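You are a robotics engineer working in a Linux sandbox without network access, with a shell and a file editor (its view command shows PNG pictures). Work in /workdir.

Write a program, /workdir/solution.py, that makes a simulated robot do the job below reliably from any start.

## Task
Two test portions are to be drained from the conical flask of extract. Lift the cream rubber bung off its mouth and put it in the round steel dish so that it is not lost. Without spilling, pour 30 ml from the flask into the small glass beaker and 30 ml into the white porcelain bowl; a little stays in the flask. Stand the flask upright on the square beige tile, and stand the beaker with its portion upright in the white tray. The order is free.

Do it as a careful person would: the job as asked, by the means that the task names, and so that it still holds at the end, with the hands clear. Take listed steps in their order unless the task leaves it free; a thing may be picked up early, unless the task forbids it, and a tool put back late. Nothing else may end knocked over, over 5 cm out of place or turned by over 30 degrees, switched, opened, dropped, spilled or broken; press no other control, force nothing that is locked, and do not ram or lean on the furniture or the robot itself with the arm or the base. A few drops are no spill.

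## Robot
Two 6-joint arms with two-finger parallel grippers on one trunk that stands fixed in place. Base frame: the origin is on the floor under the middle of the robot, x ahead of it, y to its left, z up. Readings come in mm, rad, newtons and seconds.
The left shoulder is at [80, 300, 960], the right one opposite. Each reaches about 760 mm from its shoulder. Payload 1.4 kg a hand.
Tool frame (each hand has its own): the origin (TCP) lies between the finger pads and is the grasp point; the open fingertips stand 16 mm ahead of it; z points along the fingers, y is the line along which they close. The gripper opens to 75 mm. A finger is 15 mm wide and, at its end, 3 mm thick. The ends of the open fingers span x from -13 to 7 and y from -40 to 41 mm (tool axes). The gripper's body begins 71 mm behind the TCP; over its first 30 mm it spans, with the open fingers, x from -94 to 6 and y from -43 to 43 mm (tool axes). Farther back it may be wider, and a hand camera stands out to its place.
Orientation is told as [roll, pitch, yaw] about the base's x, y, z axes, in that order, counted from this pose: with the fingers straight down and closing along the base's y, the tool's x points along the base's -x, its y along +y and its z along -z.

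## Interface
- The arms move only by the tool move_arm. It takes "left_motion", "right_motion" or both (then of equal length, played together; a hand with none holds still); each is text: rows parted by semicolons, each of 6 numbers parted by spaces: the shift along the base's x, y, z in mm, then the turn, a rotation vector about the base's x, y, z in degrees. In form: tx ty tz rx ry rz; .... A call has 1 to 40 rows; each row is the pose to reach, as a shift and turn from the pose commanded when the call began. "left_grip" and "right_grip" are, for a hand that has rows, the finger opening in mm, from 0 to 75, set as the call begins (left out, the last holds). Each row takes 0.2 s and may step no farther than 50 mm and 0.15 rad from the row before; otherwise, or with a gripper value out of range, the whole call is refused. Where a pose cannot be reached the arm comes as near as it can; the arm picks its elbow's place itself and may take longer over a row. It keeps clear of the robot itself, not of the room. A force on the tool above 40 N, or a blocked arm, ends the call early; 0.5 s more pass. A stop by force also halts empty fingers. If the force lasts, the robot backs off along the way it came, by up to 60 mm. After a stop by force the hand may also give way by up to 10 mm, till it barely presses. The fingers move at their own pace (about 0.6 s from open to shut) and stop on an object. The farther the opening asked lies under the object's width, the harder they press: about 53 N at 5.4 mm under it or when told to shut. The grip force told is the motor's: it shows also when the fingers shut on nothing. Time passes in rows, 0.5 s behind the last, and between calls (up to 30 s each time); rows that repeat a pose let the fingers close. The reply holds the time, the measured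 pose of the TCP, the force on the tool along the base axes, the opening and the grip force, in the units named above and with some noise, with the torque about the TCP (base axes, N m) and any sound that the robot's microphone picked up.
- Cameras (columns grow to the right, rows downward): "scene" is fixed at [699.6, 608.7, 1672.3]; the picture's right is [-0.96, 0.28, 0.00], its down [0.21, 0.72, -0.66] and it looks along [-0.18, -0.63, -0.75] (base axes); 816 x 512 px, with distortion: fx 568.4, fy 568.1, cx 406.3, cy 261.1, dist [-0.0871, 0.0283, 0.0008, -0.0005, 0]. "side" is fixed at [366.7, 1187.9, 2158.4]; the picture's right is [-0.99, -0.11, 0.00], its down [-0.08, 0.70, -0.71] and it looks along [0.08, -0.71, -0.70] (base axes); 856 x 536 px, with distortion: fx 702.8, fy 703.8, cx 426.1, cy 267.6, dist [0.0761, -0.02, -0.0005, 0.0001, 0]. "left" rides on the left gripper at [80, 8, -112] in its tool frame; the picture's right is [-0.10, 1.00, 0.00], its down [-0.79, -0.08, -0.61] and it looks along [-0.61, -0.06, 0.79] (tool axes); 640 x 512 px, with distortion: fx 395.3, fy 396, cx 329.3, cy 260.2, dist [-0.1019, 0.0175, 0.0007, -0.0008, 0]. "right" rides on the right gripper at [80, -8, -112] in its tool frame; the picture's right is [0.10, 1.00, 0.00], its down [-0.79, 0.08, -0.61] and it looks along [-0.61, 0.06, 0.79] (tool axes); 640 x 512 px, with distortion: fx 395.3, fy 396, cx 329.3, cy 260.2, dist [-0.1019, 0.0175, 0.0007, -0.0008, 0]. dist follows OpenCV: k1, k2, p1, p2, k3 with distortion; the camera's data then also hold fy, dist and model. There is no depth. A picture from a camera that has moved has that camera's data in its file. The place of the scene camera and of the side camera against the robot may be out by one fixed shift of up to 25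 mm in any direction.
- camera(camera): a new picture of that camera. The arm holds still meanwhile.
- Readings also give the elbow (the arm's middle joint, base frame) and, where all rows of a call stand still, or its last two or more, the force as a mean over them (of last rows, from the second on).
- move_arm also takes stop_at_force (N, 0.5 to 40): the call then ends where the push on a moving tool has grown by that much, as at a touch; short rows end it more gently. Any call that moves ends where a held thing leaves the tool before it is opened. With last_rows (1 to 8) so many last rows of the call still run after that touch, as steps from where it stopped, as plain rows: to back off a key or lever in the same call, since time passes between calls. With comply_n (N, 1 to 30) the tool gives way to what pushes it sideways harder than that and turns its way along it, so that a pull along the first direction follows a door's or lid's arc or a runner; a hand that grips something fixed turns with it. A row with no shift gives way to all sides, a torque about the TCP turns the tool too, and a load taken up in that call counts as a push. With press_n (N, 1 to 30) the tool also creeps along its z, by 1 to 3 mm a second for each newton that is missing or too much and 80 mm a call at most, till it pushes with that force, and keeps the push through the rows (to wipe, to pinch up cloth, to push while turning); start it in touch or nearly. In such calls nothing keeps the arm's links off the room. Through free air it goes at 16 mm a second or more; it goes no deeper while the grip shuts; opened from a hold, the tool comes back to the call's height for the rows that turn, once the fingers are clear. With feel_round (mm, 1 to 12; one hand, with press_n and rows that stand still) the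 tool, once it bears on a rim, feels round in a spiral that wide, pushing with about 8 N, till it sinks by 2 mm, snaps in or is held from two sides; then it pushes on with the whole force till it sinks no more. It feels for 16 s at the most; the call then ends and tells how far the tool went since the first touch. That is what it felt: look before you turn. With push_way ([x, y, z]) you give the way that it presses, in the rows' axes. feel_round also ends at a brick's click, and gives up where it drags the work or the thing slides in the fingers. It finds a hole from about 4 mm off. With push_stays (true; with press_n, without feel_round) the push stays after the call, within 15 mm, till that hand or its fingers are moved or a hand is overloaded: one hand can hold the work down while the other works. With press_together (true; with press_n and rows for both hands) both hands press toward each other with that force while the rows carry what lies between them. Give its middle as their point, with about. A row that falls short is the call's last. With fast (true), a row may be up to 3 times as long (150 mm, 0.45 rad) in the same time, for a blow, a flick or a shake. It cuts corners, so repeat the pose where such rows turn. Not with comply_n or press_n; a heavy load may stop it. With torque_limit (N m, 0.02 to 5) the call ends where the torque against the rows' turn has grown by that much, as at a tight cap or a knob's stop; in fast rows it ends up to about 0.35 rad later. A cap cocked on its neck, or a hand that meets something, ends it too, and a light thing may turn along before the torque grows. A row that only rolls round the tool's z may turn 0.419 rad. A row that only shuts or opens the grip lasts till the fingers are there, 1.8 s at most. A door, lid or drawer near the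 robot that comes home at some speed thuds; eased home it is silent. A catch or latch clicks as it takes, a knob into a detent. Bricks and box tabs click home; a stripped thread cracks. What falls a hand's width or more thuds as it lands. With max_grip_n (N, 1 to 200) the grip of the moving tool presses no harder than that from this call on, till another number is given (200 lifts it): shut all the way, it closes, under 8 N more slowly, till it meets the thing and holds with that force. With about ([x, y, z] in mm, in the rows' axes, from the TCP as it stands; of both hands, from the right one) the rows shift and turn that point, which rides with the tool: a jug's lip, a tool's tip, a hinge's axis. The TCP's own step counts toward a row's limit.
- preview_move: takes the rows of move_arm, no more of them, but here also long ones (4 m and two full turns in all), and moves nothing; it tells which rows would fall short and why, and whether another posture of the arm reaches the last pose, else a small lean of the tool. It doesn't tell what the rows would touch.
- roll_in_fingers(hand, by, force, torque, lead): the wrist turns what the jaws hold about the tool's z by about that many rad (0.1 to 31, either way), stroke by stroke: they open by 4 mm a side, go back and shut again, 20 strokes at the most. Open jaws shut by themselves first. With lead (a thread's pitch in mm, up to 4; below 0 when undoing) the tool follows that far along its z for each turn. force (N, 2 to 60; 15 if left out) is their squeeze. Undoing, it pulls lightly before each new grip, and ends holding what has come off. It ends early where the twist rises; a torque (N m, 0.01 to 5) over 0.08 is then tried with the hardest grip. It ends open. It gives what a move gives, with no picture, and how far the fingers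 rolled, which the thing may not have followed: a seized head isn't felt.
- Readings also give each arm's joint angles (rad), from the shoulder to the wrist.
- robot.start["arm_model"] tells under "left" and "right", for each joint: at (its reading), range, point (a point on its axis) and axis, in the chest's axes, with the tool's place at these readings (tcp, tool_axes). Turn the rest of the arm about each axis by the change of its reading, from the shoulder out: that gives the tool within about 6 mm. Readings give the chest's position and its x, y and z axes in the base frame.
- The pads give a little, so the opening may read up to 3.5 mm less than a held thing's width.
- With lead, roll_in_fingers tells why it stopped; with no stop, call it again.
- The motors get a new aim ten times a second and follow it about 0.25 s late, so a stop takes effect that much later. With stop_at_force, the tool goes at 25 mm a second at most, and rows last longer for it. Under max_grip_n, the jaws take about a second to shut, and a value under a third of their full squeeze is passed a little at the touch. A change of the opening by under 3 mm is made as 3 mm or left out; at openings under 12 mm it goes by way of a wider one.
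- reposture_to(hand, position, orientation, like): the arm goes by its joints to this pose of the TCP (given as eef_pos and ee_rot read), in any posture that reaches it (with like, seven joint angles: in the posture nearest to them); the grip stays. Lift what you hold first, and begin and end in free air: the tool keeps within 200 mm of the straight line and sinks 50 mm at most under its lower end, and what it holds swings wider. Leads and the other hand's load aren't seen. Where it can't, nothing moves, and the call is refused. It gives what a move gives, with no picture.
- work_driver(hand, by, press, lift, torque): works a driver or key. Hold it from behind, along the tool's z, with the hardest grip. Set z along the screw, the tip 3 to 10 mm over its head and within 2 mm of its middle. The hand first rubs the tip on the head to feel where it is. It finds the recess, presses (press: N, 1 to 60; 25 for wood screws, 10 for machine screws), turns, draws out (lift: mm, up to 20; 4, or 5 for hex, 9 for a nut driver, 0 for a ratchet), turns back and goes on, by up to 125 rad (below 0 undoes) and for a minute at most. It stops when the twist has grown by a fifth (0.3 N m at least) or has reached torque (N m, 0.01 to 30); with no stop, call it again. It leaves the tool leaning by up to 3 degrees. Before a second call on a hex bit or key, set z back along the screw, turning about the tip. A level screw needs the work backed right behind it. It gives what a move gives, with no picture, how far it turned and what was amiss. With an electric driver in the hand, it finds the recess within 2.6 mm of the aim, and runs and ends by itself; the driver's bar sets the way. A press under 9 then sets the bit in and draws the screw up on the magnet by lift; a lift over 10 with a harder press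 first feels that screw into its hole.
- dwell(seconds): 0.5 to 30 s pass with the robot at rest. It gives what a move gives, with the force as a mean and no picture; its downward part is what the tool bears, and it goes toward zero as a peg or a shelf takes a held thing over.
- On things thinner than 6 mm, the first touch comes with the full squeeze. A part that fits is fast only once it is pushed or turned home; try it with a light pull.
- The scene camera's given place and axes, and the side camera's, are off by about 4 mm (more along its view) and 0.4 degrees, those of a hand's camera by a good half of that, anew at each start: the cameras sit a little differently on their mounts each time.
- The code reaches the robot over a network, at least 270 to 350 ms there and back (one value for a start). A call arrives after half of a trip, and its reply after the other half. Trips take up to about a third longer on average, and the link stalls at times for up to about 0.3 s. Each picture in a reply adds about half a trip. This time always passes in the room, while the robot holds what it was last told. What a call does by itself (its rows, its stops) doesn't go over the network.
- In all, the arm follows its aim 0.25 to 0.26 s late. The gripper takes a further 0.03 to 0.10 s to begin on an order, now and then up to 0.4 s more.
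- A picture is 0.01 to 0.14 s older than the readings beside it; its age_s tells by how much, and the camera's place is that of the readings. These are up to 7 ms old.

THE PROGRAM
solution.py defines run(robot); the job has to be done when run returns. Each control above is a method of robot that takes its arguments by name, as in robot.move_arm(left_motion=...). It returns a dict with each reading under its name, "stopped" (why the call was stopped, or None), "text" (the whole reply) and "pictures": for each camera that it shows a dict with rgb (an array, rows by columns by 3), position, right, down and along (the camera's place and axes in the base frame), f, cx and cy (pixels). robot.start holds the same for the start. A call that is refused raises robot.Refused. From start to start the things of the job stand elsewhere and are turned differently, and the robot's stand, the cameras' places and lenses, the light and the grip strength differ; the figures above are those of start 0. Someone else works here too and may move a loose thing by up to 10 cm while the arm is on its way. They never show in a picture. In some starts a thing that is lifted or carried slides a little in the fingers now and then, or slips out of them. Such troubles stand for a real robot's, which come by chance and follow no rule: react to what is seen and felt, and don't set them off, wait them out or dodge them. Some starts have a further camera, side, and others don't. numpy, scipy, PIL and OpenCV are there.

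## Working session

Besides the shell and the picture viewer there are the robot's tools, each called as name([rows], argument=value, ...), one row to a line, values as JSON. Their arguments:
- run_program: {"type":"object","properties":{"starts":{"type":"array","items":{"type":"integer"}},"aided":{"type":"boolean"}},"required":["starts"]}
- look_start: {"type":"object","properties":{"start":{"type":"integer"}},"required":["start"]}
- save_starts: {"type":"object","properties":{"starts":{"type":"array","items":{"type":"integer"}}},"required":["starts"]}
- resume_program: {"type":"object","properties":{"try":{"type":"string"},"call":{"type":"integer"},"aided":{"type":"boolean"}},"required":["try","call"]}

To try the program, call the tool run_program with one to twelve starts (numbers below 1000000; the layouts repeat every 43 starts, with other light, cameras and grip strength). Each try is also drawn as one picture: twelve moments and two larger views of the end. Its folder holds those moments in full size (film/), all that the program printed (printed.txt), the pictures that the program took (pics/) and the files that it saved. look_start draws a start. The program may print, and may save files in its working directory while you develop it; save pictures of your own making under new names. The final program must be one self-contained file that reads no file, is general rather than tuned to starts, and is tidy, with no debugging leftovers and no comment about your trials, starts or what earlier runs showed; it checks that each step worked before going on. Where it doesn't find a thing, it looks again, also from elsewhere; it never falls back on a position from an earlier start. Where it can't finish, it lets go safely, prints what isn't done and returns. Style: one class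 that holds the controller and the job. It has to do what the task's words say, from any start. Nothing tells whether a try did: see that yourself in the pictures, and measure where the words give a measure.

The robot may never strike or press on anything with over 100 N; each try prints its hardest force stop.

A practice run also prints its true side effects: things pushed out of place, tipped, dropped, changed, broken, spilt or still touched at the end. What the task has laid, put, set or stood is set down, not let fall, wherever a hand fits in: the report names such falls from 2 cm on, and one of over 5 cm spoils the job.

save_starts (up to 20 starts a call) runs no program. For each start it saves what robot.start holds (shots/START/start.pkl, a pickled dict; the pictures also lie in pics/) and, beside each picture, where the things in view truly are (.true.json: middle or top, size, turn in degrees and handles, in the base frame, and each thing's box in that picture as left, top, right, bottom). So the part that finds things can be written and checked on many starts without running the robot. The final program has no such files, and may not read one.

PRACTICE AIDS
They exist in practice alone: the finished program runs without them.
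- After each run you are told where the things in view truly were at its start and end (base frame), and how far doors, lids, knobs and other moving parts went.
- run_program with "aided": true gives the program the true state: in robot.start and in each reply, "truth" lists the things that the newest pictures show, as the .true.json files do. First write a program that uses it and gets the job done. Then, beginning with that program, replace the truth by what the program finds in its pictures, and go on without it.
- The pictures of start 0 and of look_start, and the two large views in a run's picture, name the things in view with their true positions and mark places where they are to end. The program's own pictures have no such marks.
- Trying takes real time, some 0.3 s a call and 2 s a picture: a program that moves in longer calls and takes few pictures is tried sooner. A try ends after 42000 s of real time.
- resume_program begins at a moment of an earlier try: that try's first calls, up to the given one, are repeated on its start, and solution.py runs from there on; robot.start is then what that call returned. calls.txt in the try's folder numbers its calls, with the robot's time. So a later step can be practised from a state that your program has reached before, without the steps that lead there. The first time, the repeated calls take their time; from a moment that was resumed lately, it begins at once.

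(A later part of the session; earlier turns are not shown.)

run_program(starts=[44,51,65,80,64,73,61,68,71,74,76,111], aided=true)

```text
start 44: the program ran to its end; ended at 453 s after 269 calls; force stops 0; side effects: none; picture: runs/019_start44/film.png
truly, at the start (base frame, mm): rubber bung middle [696.0, -9.0, 939.0], turned -161.0 degrees; steel weighing dish middle [490.0, -151.0, 805.0], turned -63.0 degrees; conical flask middle [695.0, -9.0, 857.0], turned -161.0 degrees; small beaker middle [518.0, 63.0, 824.0], turned -81.0 degrees; evaporating dish middle [510.0, -30.0, 805.0], turned 0.0 degrees; cooling tile middle [691.0, -166.0, 794.0], turned -173.0 degrees; enamel tray middle [688.0, 215.0, 799.0], turned 178.0 degrees; moisture analyser power switch middle [676.0, 390.0, 833.0], turned to -0.0 degrees (shut 0.0, open 24.0); moisture analyser stop key middle [697.0, 395.0, 865.0], slid to -0.0 (shut 0.0, open 3.0); moisture analyser start key middle [720.0, 395.0, 865.0], slid to -0.0 (shut 0.0, open 3.0); weighing left drawer middle [625.0, 327.0, 576.0], slid to 0.0 (shut 0.0, open 360.0); weighing right drawer middle [625.0, -68.0, 576.0], slid to 0.0 (shut 0.0, open 360.0); field soil clod middle [581.0, 700.0, 801.0], turned 10.0 degrees; moisture tin middle [580.0, 700.0, 802.0], turned -90.0 degrees
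truly, at the end (base frame, mm): rubber bung middle [484.0, -152.0, 805.0], turned -171.0 degrees; steel weighing dish middle [492.0, -150.0, 805.0], turned -63.0 degrees; conical flask middle [693.0, -167.0, 869.0], turned -174.0 degrees; small beaker middle [689.0, 231.0, 828.0], turned -104.0 degrees; evaporating dish middle [510.0, -30.0, 805.0], turned 0.0 degrees; cooling tile middle [691.0, -166.0, 794.0], turned -173.0 degrees; enamel tray middle [688.0, 215.0, 799.0], turned 178.0 degrees; moisture analyser power switch middle [676.0, 390.0, 833.0], turned to -0.0 degrees (shut 0.0, open 24.0); moisture analyser stop key middle [697.0, 395.0, 865.0], slid to -0.0 (shut 0.0, open 3.0); moisture analyser start key middle [720.0, 395.0, 865.0], slid to -0.0 (shut 0.0, open 3.0)
truly, parts that move: moisture analyser power switch turns from 0 (shut) to 24 (open) degrees: -0 at the start, -0 to -0 on the way, -0 at the end; moisture analyser stop key slides from 0 (shut) to 3 (open) mm: -0 at the start, -0 to -0 on the way, -0 at the end; moisture analyser start key slides from 0 (shut) to 3 (open) mm: -0 at the start, -0 to -0 on the way, -0 at the end; weighing left drawer slides from 0 (shut) to 360 (open) mm: 0 at the start, 0 to 0 on the way, 0 at the end; weighing right drawer slides from 0 (shut) to 360 (open) mm: 0 at the start, 0 to 0 on the way, 0 at the end; moisture analyser lid turns from 0 (shut) to 85 (open) degrees: -0 at the start, -0 to -0 on the way, -0 at the end
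done, with 30 ml in the beaker and 32 ml in the bowl

start 51: the program ran to its end; ended at 445 s after 273 calls; force stops 0; side effects: none; picture: runs/019_start51/film.png
truly, at the start (base frame, mm): rubber bung middle [693.0, -17.0, 939.0], turned -59.0 degrees; steel weighing dish middle [536.0, -263.0, 805.0], turned -4.0 degrees; conical flask middle [694.0, -18.0, 857.0], turned -59.0 degrees; small beaker middle [531.0, 22.0, 824.0], turned -76.0 degrees; evaporating dish middle [497.0, -85.0, 805.0], turned -134.0 degrees; cooling tile middle [676.0, -309.0, 794.0], turned -4.0 degrees; enamel tray middle [650.0, 170.0, 799.0], turned 0.0 degrees; moisture analyser power switch middle [676.0, 340.0, 833.0], turned to -0.0 degrees (shut 0.0, open 24.0); moisture analyser stop key middle [697.0, 345.0, 865.0], slid to -0.0 (shut 0.0, open 3.0); moisture analyser start key middle [720.0, 345.0, 865.0], slid to -0.0 (shut 0.0, open 3.0); weighing left drawer middle [625.0, 277.0, 576.0], slid to 0.0 (shut 0.0, open 360.0); field soil clod middle [581.0, 650.0, 801.0], turned 10.0 degrees; moisture tin middle [580.0, 650.0, 802.0], turned -90.0 degrees; weighing right drawer middle [625.0, -118.0, 576.0], slid to 0.0 (shut 0.0, open 360.0)
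truly, at the end (base frame, mm): rubber bung middle [530.0, -263.0, 805.0], turned -83.0 degrees; steel weighing dish middle [537.0, -263.0, 805.0], turned -4.0 degrees; conical flask middle [677.0, -310.0, 869.0], turned -88.0 degrees; small beaker middle [660.0, 172.0, 828.0], turned -57.0 degrees; evaporating dish middle [497.0, -85.0, 805.0], turned -134.0 degrees; cooling tile middle [676.0, -309.0, 794.0], turned -4.0 degrees; enamel tray middle [650.0, 170.0, 799.0], turned 0.0 degrees; moisture analyser power switch middle [676.0, 340.0, 833.0], turned to -0.0 degrees (shut 0.0, open 24.0); moisture analyser stop key middle [697.0, 345.0, 865.0], slid to -0.0 (shut 0.0, open 3.0); moisture analyser start key middle [720.0, 345.0, 865.0], slid to -0.0 (shut 0.0, open 3.0)
truly, parts that move: moisture analyser power switch turns from 0 (shut) to 24 (open) degrees: -0 at the start, -0 to -0 on the way, -0 at the end; moisture analyser stop key slides from 0 (shut) to 3 (open) mm: -0 at the start, -0 to -0 on the way, -0 at the end; moisture analyser start key slides from 0 (shut) to 3 (open) mm: -0 at the start, -0 to -0 on the way, -0 at the end; weighing left drawer slides from 0 (shut) to 360 (open) mm: 0 at the start, 0 to 0 on the way, 0 at the end; weighing right drawer slides from 0 (shut) to 360 (open) mm: 0 at the start, 0 to 0 on the way, 0 at the end; moisture analyser lid turns from 0 (shut) to 85 (open) degrees: -0 at the start, -0 to -0 on the way, -0 at the end
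done, with 30 ml in the beaker and 33 ml in the bowl

start 65: the program ran to its end; ended at 434 s after 260 calls; force stops 0; side effects: none; picture: runs/019_start65/film.png
truly, at the start (base frame, mm): rubber bung middle [664.0, 34.0, 939.0], turned -133.0 degrees; steel weighing dish middle [498.0, -250.0, 805.0], turned -92.0 degrees; conical flask middle [663.0, 33.0, 857.0], turned -132.0 degrees; small beaker middle [491.0, 66.0, 824.0], turned -44.0 degrees; evaporating dish middle [500.0, -35.0, 805.0], turned -1.0 degrees; cooling tile middle [674.0, -207.0, 794.0], turned -158.0 degrees; enamel tray middle [599.0, 219.0, 799.0], turned -2.0 degrees; moisture analyser power switch middle [676.0, 390.0, 833.0], turned to -0.0 degrees (shut 0.0, open 24.0); moisture analyser stop key middle [697.0, 395.0, 865.0], slid to -0.0 (shut 0.0, open 3.0); moisture analyser start key middle [720.0, 395.0, 865.0], slid to -0.0 (shut 0.0, open 3.0); weighing left drawer middle [625.0, 327.0, 576.0], slid to 0.0 (shut 0.0, open 360.0); weighing right drawer middle [625.0, -68.0, 576.0], slid to 0.0 (shut 0.0, open 360.0)
truly, at the end (base frame, mm): rubber bung middle [491.0, -252.0, 805.0], turned -155.0 degrees; steel weighing dish middle [498.0, -250.0, 805.0], turned -92.0 degrees; conical flask middle [670.0, -208.0, 869.0], turned -153.0 degrees; small beaker middle [601.0, 236.0, 828.0], turned -67.0 degrees; evaporating dish middle [500.0, -35.0, 805.0], turned -1.0 degrees; cooling tile middle [674.0, -207.0, 794.0], turned -158.0 degrees; enamel tray middle [599.0, 219.0, 799.0], turned -2.0 degrees; moisture analyser power switch middle [676.0, 390.0, 833.0], turned to -0.0 degrees (shut 0.0, open 24.0); moisture analyser stop key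 middle [697.0, 395.0, 865.0], slid to -0.0 (shut 0.0, open 3.0); moisture analyser start key middle [720.0, 395.0, 865.0], slid to -0.0 (shut 0.0, open 3.0)
truly, parts that move: moisture analyser power switch turns from 0 (shut) to 24 (open) degrees: -0 at the start, -0 to -0 on the way, -0 at the end; moisture analyser stop key slides from 0 (shut) to 3 (open) mm: -0 at the start, -0 to -0 on the way, -0 at the end; moisture analyser start key slides from 0 (shut) to 3 (open) mm: -0 at the start, -0 to -0 on the way, -0 at the end; weighing left drawer slides from 0 (shut) to 360 (open) mm: 0 at the start, 0 to 0 on the way, 0 at the end; weighing right drawer slides from 0 (shut) to 360 (open) mm: 0 at the start, 0 to 0 on the way, 0 at the end; moisture analyser lid turns from 0 (shut) to 85 (open) degrees: -0 at the start, -0 to -0 on the way, -0 at the end
done, with 31 ml in the beaker and 29 ml in the bowl

start 80: the program ran to its end; ended at 475 s after 270 calls; force stops 0; side effects: none; picture: runs/019_start80/film.png
truly, at the start (base frame, mm): rubber bung middle [651.0, -52.0, 939.0], turned 4.0 degrees; steel weighing dish middle [482.0, -278.0, 805.0], turned -9.0 degrees; conical flask middle [652.0, -52.0, 857.0], turned 4.0 degrees; small beaker middle [509.0, -32.0, 824.0], turned -2.0 degrees; evaporating dish middle [486.0, -141.0, 805.0], turned -50.0 degrees; cooling tile middle [707.0, -243.0, 794.0], turned -52.0 degrees; enamel tray middle [728.0, 136.0, 799.0], turned 90.0 degrees; moisture analyser stop key middle [697.0, 345.0, 865.0], slid to -0.0 (shut 0.0, open 3.0); moisture analyser start key middle [720.0, 345.0, 865.0], slid to -0.0 (shut 0.0, open 3.0); weighing left drawer middle [625.0, 277.0, 576.0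], slid to 0.0 (shut 0.0, open 360.0); field soil clod middle [581.0, 650.0, 801.0], turned 10.0 degrees; moisture tin middle [580.0, 650.0, 802.0], turned -90.0 degrees; weighing right drawer middle [625.0, -118.0, 576.0], slid to 0.0 (shut 0.0, open 360.0)
truly, at the end (base frame, mm): rubber bung middle [481.0, -279.0, 805.0], turned -18.0 degrees; steel weighing dish middle [484.0, -278.0, 805.0], turned -9.0 degrees; conical flask middle [701.0, -241.0, 869.0], turned -15.0 degrees; small beaker middle [716.0, 174.0, 828.0], turned 23.0 degrees; evaporating dish middle [486.0, -141.0, 805.0], turned -50.0 degrees; cooling tile middle [707.0, -243.0, 794.0], turned -52.0 degrees; enamel tray middle [728.0, 136.0, 799.0], turned 90.0 degrees; moisture analyser power switch middle [676.0, 340.0, 833.0], turned to -0.0 degrees (shut 0.0, open 24.0); moisture analyser stop key middle [697.0, 345.0, 865.0], slid to -0.0 (shut 0.0, open 3.0); moisture analyser start key middle [720.0, 345.0, 865.0], slid to -0.0 (shut 0.0, open 3.0)
truly, parts that move: moisture analyser stop key slides from 0 (shut) to 3 (open) mm: -0 at the start, -0 to -0 on the way, -0 at the end; moisture analyser start key slides from 0 (shut) to 3 (open) mm: -0 at the start, -0 to -0 on the way, -0 at the end; weighing left drawer slides from 0 (shut) to 360 (open) mm: 0 at the start, 0 to 0 on the way, 0 at the end; weighing right drawer slides from 0 (shut) to 360 (open) mm: 0 at the start, 0 to 0 on the way, 0 at the end; moisture analyser power switch turns from 0 (shut) to 24 (open) degrees: -0 at the start, -0 to -0 on the way, -0 at the end; moisture analyser lid turns from 0 (shut) to 85 (open) degrees: -0 at the start, -0 to -0 on the way, -0 at the end
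done, with 31 ml in the beaker and 30 ml in the bowl

start 64: the program ran to its end; ended at 150 s after 86 calls; force stops 0; side effects: none; picture: runs/019_start64/film.png
truly, at the start (base frame, mm): rubber bung middle [700.0, -63.0, 939.0], turned -163.0 degrees; steel weighing dish middle [531.0, -265.0, 805.0], turned -33.0 degrees; conical flask middle [699.0, -63.0, 857.0], turned -163.0 degrees; small beaker middle [550.0, -5.0, 824.0], turned -110.0 degrees; evaporating dish middle [547.0, -138.0, 805.0], turned 103.0 degrees; cooling tile middle [728.0, -269.0, 794.0], turned -9.0 degrees; enamel tray middle [700.0, 220.0, 799.0], turned 0.0 degrees; moisture analyser power switch middle [726.0, 390.0, 833.0], turned to -0.0 degrees (shut 0.0, open 24.0); moisture analyser stop key middle [747.0, 395.0, 865.0], slid to -0.0 (shut 0.0, open 3.0); moisture analyser start key middle [770.0, 395.0, 865.0], slid to -0.0 (shut 0.0, open 3.0); weighing left drawer middle [675.0, 327.0, 576.0], slid to 0.0 (shut 0.0, open 360.0)
truly, at the end (base frame, mm): rubber bung middle [533.0, -266.0, 805.0], turned -19.0 degrees; steel weighing dish middle [530.0, -268.0, 805.0], turned -31.0 degrees; conical flask middle [699.0, -63.0, 857.0], turned -163.0 degrees; small beaker middle [550.0, -5.0, 824.0], turned -110.0 degrees; evaporating dish middle [546.0, -137.0, 805.0], turned 101.0 degrees; cooling tile middle [728.0, -269.0, 794.0], turned -9.0 degrees; enamel tray middle [700.0, 220.0, 799.0], turned 0.0 degrees
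truly, parts that move: moisture analyser power switch turns from 0 (shut) to 24 (open) degrees: -0 at the start, -0 to -0 on the way, -0 at the end; moisture analyser stop key slides from 0 (shut) to 3 (open) mm: -0 at the start, -0 to -0 on the way, -0 at the end; moisture analyser start key slides from 0 (shut) to 3 (open) mm: -0 at the start, -0 to -0 on the way, -0 at the end; weighing left drawer slides from 0 (shut) to 360 (open) mm: 0 at the start, 0 to 0 on the way, 0 at the end; weighing right drawer slides from 0 (shut) to 360 (open) mm: 0 at the start, 0 to 0 on the way, 0 at the end
the bung slipped out of the fingers; taking it anew
['the flask is not in its place on the tile', 'the beaker is not in its place on the tray', 'the beaker holds 0 ml', 'the bowl holds 0 ml']

start 73: the program ran to its end; ended at 262 s after 155 calls; force stops 0; side effects: none; picture: runs/019_start73/film.png
truly, at the start (base frame, mm): rubber bung middle [760.0, -5.0, 939.0], turned 67.0 degrees; steel weighing dish middle [505.0, -260.0, 805.0], turned 11.0 degrees; conical flask middle [761.0, -4.0, 857.0], turned 67.0 degrees; small beaker middle [552.0, 59.0, 824.0], turned -104.0 degrees; evaporating dish middle [480.0, -57.0, 805.0], turned -5.0 degrees; cooling tile middle [677.0, -178.0, 794.0], turned -75.0 degrees; enamel tray middle [528.0, 277.0, 799.0], turned -81.0 degrees; moisture analyser power switch middle [676.0, 390.0, 833.0], turned to -0.0 degrees (shut 0.0, open 24.0); moisture analyser stop key middle [697.0, 395.0, 865.0], slid to -0.0 (shut 0.0, open 3.0); moisture analyser start key middle [720.0, 395.0, 865.0], slid to -0.0 (shut 0.0, open 3.0); weighing left drawer middle [625.0, 327.0, 576.0], slid to 0.0 (shut 0.0,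 open 360.0); field soil clod middle [581.0, 700.0, 801.0], turned 10.0 degrees; moisture tin middle [580.0, 700.0, 802.0], turned -90.0 degrees; weighing right drawer middle [625.0, -68.0, 576.0], slid to 0.0 (shut 0.0, open 360.0)
truly, at the end (base frame, mm): rubber bung middle [509.0, -261.0, 808.0], turned 8.0 degrees; steel weighing dish middle [505.0, -260.0, 805.0], turned 11.0 degrees; conical flask middle [711.0, -14.0, 857.0], turned 68.0 degrees; small beaker middle [552.0, 59.0, 824.0], turned -104.0 degrees; evaporating dish middle [480.0, -57.0, 805.0], turned -5.0 degrees; cooling tile middle [677.0, -178.0, 794.0], turned -75.0 degrees; enamel tray middle [528.0, 277.0, 799.0], turned -81.0 degrees; moisture analyser power switch middle [676.0, 390.0, 833.0], turned to -0.0 degrees (shut 0.0, open 24.0); moisture analyser stop key middle [697.0, 395.0, 865.0], slid to -0.0 (shut 0.0, open 3.0); moisture analyser start key middle [720.0, 395.0, 865.0], slid to -0.0 (shut 0.0, open 3.0); weighing right drawer middle [625.0, -68.0, 576.0], slid to 0.0 (shut 0.0, open 360.0)
truly, parts that move: moisture analyser power switch turns from 0 (shut) to 24 (open) degrees: -0 at the start, -0 to -0 on the way, -0 at the end; moisture analyser stop key slides from 0 (shut) to 3 (open) mm: -0 at the start, -0 to -0 on the way, -0 at the end; moisture analyser start key slides from 0 (shut) to 3 (open) mm: -0 at the start, -0 to -0 on the way, -0 at the end; weighing left drawer slides from 0 (shut) to 360 (open) mm: 0 at the start, 0 to 0 on the way, 0 at the end; weighing right drawer slides from 0 (shut) to 360 (open) mm: 0 at the start, 0 to 0 on the way, 0 at the end
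the bung slipped out of the fingers; taking it anew
['the flask is not in its place on the tile', 'the beaker is not in its place on the tray', 'the beaker holds 0 ml', 'the bowl holds 0 ml']

start 61: the program ran to its end; ended at 126 s after 82 calls; force stops 0; side effects: none; picture: runs/019_start61/film.png
truly, at the start (base frame, mm): rubber bung middle [676.0, 32.0, 939.0], turned -30.0 degrees; steel weighing dish middle [503.0, -188.0, 805.0], turned -99.0 degrees; conical flask middle [677.0, 31.0, 857.0], turned -30.0 degrees; small beaker middle [555.0, 165.0, 824.0], turned -180.0 degrees; evaporating dish middle [531.0, 29.0, 805.0], turned -20.0 degrees; cooling tile middle [711.0, -129.0, 794.0], turned -79.0 degrees; enamel tray middle [728.0, 240.0, 799.0], turned -87.0 degrees; moisture analyser power switch middle [676.0, 440.0, 833.0], turned to -0.0 degrees (shut 0.0, open 24.0); moisture analyser stop key middle [697.0, 445.0, 865.0], slid to -0.0 (shut 0.0, open 3.0); moisture analyser start key middle [720.0, 445.0, 865.0], slid to -0.0 (shut 0.0, open 3.0); weighing left drawer middle [625.0, 377.0, 576.0], slid to 0.0 (shut 0.0, open 360.0)
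truly, at the end (base frame, mm): rubber bung middle [540.0, -118.0, 808.0], turned 123.0 degrees; steel weighing dish middle [535.0, -121.0, 805.0], turned -99.0 degrees; conical flask middle [677.0, 31.0, 857.0], turned -30.0 degrees; small beaker middle [555.0, 165.0, 824.0], turned -180.0 degrees; evaporating dish middle [531.0, 29.0, 805.0], turned -20.0 degrees; cooling tile middle [711.0, -129.0, 794.0], turned -79.0 degrees; enamel tray middle [728.0, 240.0, 799.0], turned -87.0 degrees; weighing right drawer middle [625.0, -18.0, 576.0], slid to 0.0 (shut 0.0, open 360.0); moisture analyser power switch middle [676.0, 440.0, 833.0], turned to -0.0 degrees (shut 0.0, open 24.0); moisture analyser stop key middle [697.0, 445.0, 865.0], slid to -0.0 (shut 0.0, open 3.0)
truly, parts that move: moisture analyser power switch turns from 0 (shut) to 24 (open) degrees: -0 at the start, -0 to -0 on the way, -0 at the end; moisture analyser stop key slides from 0 (shut) to 3 (open) mm: -0 at the start, -0 to -0 on the way, -0 at the end; moisture analyser start key slides from 0 (shut) to 3 (open) mm: -0 at the start, -0 to -0 on the way, -0 at the end; weighing left drawer slides from 0 (shut) to 360 (open) mm: 0 at the start, 0 to 0 on the way, 0 at the end; weighing right drawer slides from 0 (shut) to 360 (open) mm: 0 at the start, 0 to 0 on the way, 0 at the end
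the bung slipped out of the fingers; taking it anew
['the flask is not in its place on the tile', 'the beaker is not in its place on the tray', 'the beaker holds 0 ml', 'the bowl holds 0 ml']

start 68: the program ran to its end; ended at 551 s after 276 calls; force stops 0; side effects: none; picture: runs/019_start68/film.png
truly, at the start (base frame, mm): rubber bung middle [806.0, 106.0, 939.0], turned -140.0 degrees; steel weighing dish middle [538.0, -151.0, 805.0], turned 63.0 degrees; conical flask middle [805.0, 105.0, 857.0], turned -139.0 degrees; small beaker middle [693.0, 122.0, 824.0], turned 179.0 degrees; evaporating dish middle [552.0, 32.0, 805.0], turned -52.0 degrees; cooling tile middle [792.0, -206.0, 794.0], turned 1.0 degrees; enamel tray middle [640.0, 279.0, 799.0], turned -176.0 degrees; moisture analyser power switch middle [726.0, 440.0, 833.0], turned to -0.0 degrees (shut 0.0, open 24.0); moisture analyser stop key middle [747.0, 445.0, 865.0], slid to -0.0 (shut 0.0, open 3.0); moisture analyser start key middle [770.0, 445.0, 865.0], slid to -0.0 (shut 0.0, open 3.0); weighing left drawer middle [675.0, 377.0, 576.0], slid to 0.0 (shut 0.0, open 360.0)
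truly, at the end (base frame, mm): rubber bung middle [1145.0, 334.0, 804.0], turned 108.0 degrees; steel weighing dish middle [538.0, -151.0, 805.0], turned 63.0 degrees; conical flask middle [725.0, -43.0, 857.0], turned -143.0 degrees; small beaker middle [652.0, 312.0, 828.0], turned 149.0 degrees; evaporating dish middle [549.0, 33.0, 805.0], turned -52.0 degrees; cooling tile middle [792.0, -206.0, 794.0], turned 1.0 degrees; enamel tray middle [640.0, 279.0, 799.0], turned -176.0 degrees
truly, parts that move: moisture analyser power switch turns from 0 (shut) to 24 (open) degrees: -0 at the start, -0 to -0 on the way, -0 at the end; moisture analyser stop key slides from 0 (shut) to 3 (open) mm: -0 at the start, -0 to -0 on the way, -0 at the end; moisture analyser start key slides from 0 (shut) to 3 (open) mm: -0 at the start, -0 to -0 on the way, -0 at the end; weighing left drawer slides from 0 (shut) to 360 (open) mm: 0 at the start, 0 to 0 on the way, 0 at the end; weighing right drawer slides from 0 (shut) to 360 (open) mm: 0 at the start, 0 to 0 on the way, 0 at the end; moisture analyser lid turns from 0 (shut) to 85 (open) degrees: -0 at the start, -0 to -0 on the way, -0 at the end
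the flask slipped out of the fingers; taking it anew
the fingers missed the bung; taking it anew
the fingers missed the bung; taking it anew
the fingers missed the bung; taking it anew
not done: the bung is not in its place on the dish; the flask is not in its place on the tile; the beaker holds 0 ml; the bowl holds 0 ml

start 71: the program ran to its end; ended at 520 s after 317 calls; force stops 0; side effects: none; picture: runs/019_start71/film.png
truly, at the start (base frame, mm): rubber bung middle [737.0, 31.0, 939.0], turned -143.0 degrees; steel weighing dish middle [540.0, -184.0, 805.0], turned 139.0 degrees; conical flask middle [736.0, 30.0, 857.0], turned -143.0 degrees; small beaker middle [548.0, 49.0, 824.0], turned -122.0 degrees; evaporating dish middle [552.0, -57.0, 805.0], turned -7.0 degrees; cooling tile middle [741.0, -237.0, 794.0], turned 146.0 degrees; enamel tray middle [700.0, 220.0, 799.0], turned 0.0 degrees; moisture analyser power switch middle [726.0, 390.0, 833.0], turned to -0.0 degrees (shut 0.0, open 24.0); moisture analyser stop key middle [747.0, 395.0, 865.0], slid to -0.0 (shut 0.0, open 3.0); moisture analyser start key middle [770.0, 395.0, 865.0], slid to -0.0 (shut 0.0, open 3.0); weighing left drawer middle [675.0, 327.0, 576.0], slid to 0.0 (shut 0.0, open 360.0)
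truly, at the end (base frame, mm): rubber bung middle [532.0, -187.0, 805.0], turned -165.0 degrees; steel weighing dish middle [541.0, -184.0, 805.0], turned 139.0 degrees; conical flask middle [741.0, -237.0, 869.0], turned -167.0 degrees; small beaker middle [699.0, 220.0, 828.0], turned -102.0 degrees; evaporating dish middle [555.0, -56.0, 805.0], turned -9.0 degrees; cooling tile middle [741.0, -237.0, 794.0], turned 146.0 degrees; enamel tray middle [700.0, 220.0, 799.0], turned 0.0 degrees
truly, parts that move: moisture analyser power switch turns from 0 (shut) to 24 (open) degrees: -0 at the start, -0 to -0 on the way, -0 at the end; moisture analyser stop key slides from 0 (shut) to 3 (open) mm: -0 at the start, -0 to -0 on the way, -0 at the end; moisture analyser start key slides from 0 (shut) to 3 (open) mm: -0 at the start, -0 to -0 on the way, -0 at the end; weighing left drawer slides from 0 (shut) to 360 (open) mm: 0 at the start, 0 to 0 on the way, 0 at the end; weighing right drawer slides from 0 (shut) to 360 (open) mm: 0 at the start, 0 to 0 on the way, 0 at the end; moisture analyser lid turns from 0 (shut) to 85 (open) degrees: -0 at the start, -0 to -0 on the way, -0 at the end
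done, with 30 ml in the beaker and 32 ml in the bowl

start 74: the program ran to its end; ended at 572 s after 350 calls; force stops 0; side effects: none; picture: runs/019_start74/film.png
truly, at the start (base frame, mm): rubber bung middle [733.0, 137.0, 939.0], turned -111.0 degrees; steel weighing dish middle [515.0, -14.0, 805.0], turned -75.0 degrees; conical flask middle [733.0, 136.0, 857.0], turned -111.0 degrees; small beaker middle [482.0, 289.0, 824.0], turned -32.0 degrees; evaporating dish middle [480.0, 179.0, 805.0], turned 103.0 degrees; cooling tile middle [707.0, -41.0, 794.0], turned -40.0 degrees; enamel tray middle [738.0, 390.0, 799.0], turned 2.0 degrees; moisture analyser power switch middle [676.0, 590.0, 833.0], turned to -0.0 degrees (shut 0.0, open 24.0); moisture analyser stop key middle [697.0, 595.0, 865.0], slid to -0.0 (shut 0.0, open 3.0); weighing right drawer middle [625.0, 132.0, 576.0], slid to 0.0 (shut 0.0, open 360.0); moisture analyser start key middle [720.0, 595.0, 865.0], slid to -0.0 (shut 0.0, open 3.0); weighing left drawer middle [625.0, 527.0, 576.0], slid to 0.0 (shut 0.0, open 360.0)
truly, at the end (base frame, mm): rubber bung middle [510.0, -9.0, 805.0], turned -132.0 degrees; steel weighing dish middle [516.0, -14.0, 805.0], turned -74.0 degrees; conical flask middle [709.0, -44.0, 869.0], turned -91.0 degrees; small beaker middle [710.0, 387.0, 828.0], turned -23.0 degrees; evaporating dish middle [480.0, 179.0, 805.0], turned 103.0 degrees; cooling tile middle [707.0, -41.0, 794.0], turned -40.0 degrees; enamel tray middle [738.0, 390.0, 799.0], turned 2.0 degrees
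truly, parts that move: moisture analyser power switch turns from 0 (shut) to 24 (open) degrees: -0 at the start, -0 to -0 on the way, -0 at the end; moisture analyser stop key slides from 0 (shut) to 3 (open) mm: -0 at the start, -0 to -0 on the way, -0 at the end; weighing right drawer slides from 0 (shut) to 360 (open) mm: 0 at the start, 0 to 0 on the way, 0 at the end; moisture analyser start key slides from 0 (shut) to 3 (open) mm: -0 at the start, -0 to -0 on the way, -0 at the end; weighing left drawer slides from 0 (shut) to 360 (open) mm: 0 at the start, 0 to 0 on the way, 0 at the end; moisture analyser lid turns from 0 (shut) to 85 (open) degrees: -0 at the start, -0 to -0 on the way, -0 at the end
the flask slid in the fingers; taking it anew
the flask slid in the fingers; taking it anew
done, with 29 ml in the beaker and 33 ml in the bowl

start 76: the program ran to its end; ended at 446 s after 294 calls; force stops 0; side effects: none; picture: runs/019_start76/film.png
truly, at the start (base frame, mm): rubber bung middle [749.0, 14.0, 939.0], turned -133.0 degrees; steel weighing dish middle [487.0, -239.0, 805.0], turned 142.0 degrees; conical flask middle [748.0, 13.0, 857.0], turned -133.0 degrees; small beaker middle [511.0, 94.0, 824.0], turned 107.0 degrees; evaporating dish middle [507.0, -90.0, 805.0], turned -26.0 degrees; cooling tile middle [669.0, -242.0, 794.0], turned 96.0 degrees; enamel tray middle [568.0, 242.0, 799.0], turned -177.0 degrees; moisture analyser power switch middle [676.0, 390.0, 833.0], turned to -0.0 degrees (shut 0.0, open 24.0); moisture analyser stop key middle [697.0, 395.0, 865.0], slid to -0.0 (shut 0.0, open 3.0); moisture analyser start key middle [720.0, 395.0, 865.0], slid to -0.0 (shut 0.0, open 3.0);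 weighing left drawer middle [625.0, 327.0, 576.0], slid to 0.0 (shut 0.0, open 360.0); weighing right drawer middle [625.0, -68.0, 576.0], slid to 0.0 (shut 0.0, open 360.0)
truly, at the end (base frame, mm): rubber bung middle [476.0, -241.0, 805.0], turned -148.0 degrees; steel weighing dish middle [486.0, -239.0, 805.0], turned 142.0 degrees; conical flask middle [670.0, -243.0, 869.0], turned -156.0 degrees; small beaker middle [571.0, 250.0, 828.0], turned 127.0 degrees; evaporating dish middle [507.0, -90.0, 805.0], turned -26.0 degrees; cooling tile middle [669.0, -242.0, 794.0], turned 96.0 degrees; enamel tray middle [568.0, 242.0, 799.0], turned -177.0 degrees; moisture analyser power switch middle [676.0, 390.0, 833.0], turned to -0.0 degrees (shut 0.0, open 24.0); moisture analyser stop key middle [697.0, 395.0, 865.0], slid to -0.0 (shut 0.0, open 3.0); moisture analyser start key middle [720.0, 395.0, 865.0], slid to -0.0 (shut 0.0, open 3.0)
truly, parts that move: moisture analyser power switch turns from 0 (shut) to 24 (open) degrees: -0 at the start, -0 to -0 on the way, -0 at the end; moisture analyser stop key slides from 0 (shut) to 3 (open) mm: -0 at the start, -0 to -0 on the way, -0 at the end; moisture analyser start key slides from 0 (shut) to 3 (open) mm: -0 at the start, -0 to -0 on the way, -0 at the end; weighing left drawer slides from 0 (shut) to 360 (open) mm: 0 at the start, 0 to 0 on the way, 0 at the end; weighing right drawer slides from 0 (shut) to 360 (open) mm: 0 at the start, 0 to 0 on the way, 0 at the end; moisture analyser lid turns from 0 (shut) to 85 (open) degrees: -0 at the start, -0 to -0 on the way, -0 at the end
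done, with 30 ml in the beaker and 31 ml in the bowl

start 111: the program ran to its end; ended at 325 s after 189 calls; force stops 0; side effects: none; picture: runs/019_start111/film.png
truly, at the start (base frame, mm): rubber bung middle [806.0, 106.0, 939.0], turned -140.0 degrees; steel weighing dish middle [538.0, -151.0, 805.0], turned 63.0 degrees; conical flask middle [805.0, 105.0, 857.0], turned -139.0 degrees; small beaker middle [693.0, 122.0, 824.0], turned 179.0 degrees; evaporating dish middle [552.0, 32.0, 805.0], turned -52.0 degrees; cooling tile middle [792.0, -206.0, 794.0], turned 1.0 degrees; enamel tray middle [640.0, 279.0, 799.0], turned -176.0 degrees; moisture analyser power switch middle [726.0, 440.0, 833.0], turned to -0.0 degrees (shut 0.0, open 24.0); moisture analyser stop key middle [747.0, 445.0, 865.0], slid to -0.0 (shut 0.0, open 3.0); moisture analyser start key middle [770.0, 445.0, 865.0], slid to -0.0 (shut 0.0, open 3.0); weighing left drawer middle [675.0, 377.0, 576.0], slid to 0.0 (shut 0.0, open 360.0)
truly, at the end (base frame, mm): rubber bung middle [580.0, 105.0, 804.0], turned -87.0 degrees; steel weighing dish middle [538.0, -151.0, 805.0], turned 63.0 degrees; conical flask middle [799.0, 121.0, 857.0], turned -142.0 degrees; small beaker middle [676.0, 36.0, 824.0], turned 142.0 degrees; evaporating dish middle [552.0, 32.0, 805.0], turned -52.0 degrees; cooling tile middle [792.0, -206.0, 794.0], turned 1.0 degrees; enamel tray middle [640.0, 279.0, 799.0], turned -176.0 degrees
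truly, parts that move: moisture analyser power switch turns from 0 (shut) to 24 (open) degrees: -0 at the start, -0 to -0 on the way, -0 at the end; moisture analyser stop key slides from 0 (shut) to 3 (open) mm: -0 at the start, -0 to -0 on the way, -0 at the end; moisture analyser start key slides from 0 (shut) to 3 (open) mm: -0 at the start, -0 to -0 on the way, -0 at the end; weighing left drawer slides from 0 (shut) to 360 (open) mm: 0 at the start, 0 to 0 on the way, 0 at the end; weighing right drawer slides from 0 (shut) to 360 (open) mm: 0 at the start, 0 to 0 on the way, 0 at the end; moisture analyser lid turns from 0 (shut) to 85 (open) degrees: -0 at the start, -0 to -0 on the way, -0 at the end
the flask slipped out of the fingers; taking it anew
given up: the flask is not to be seen standing anywhere
not done: the bung is not in its place on the dish; the flask is not in its place on the tile; the beaker is not in its place on the tray; the beaker holds 0 ml; the bowl holds 0 ml
```

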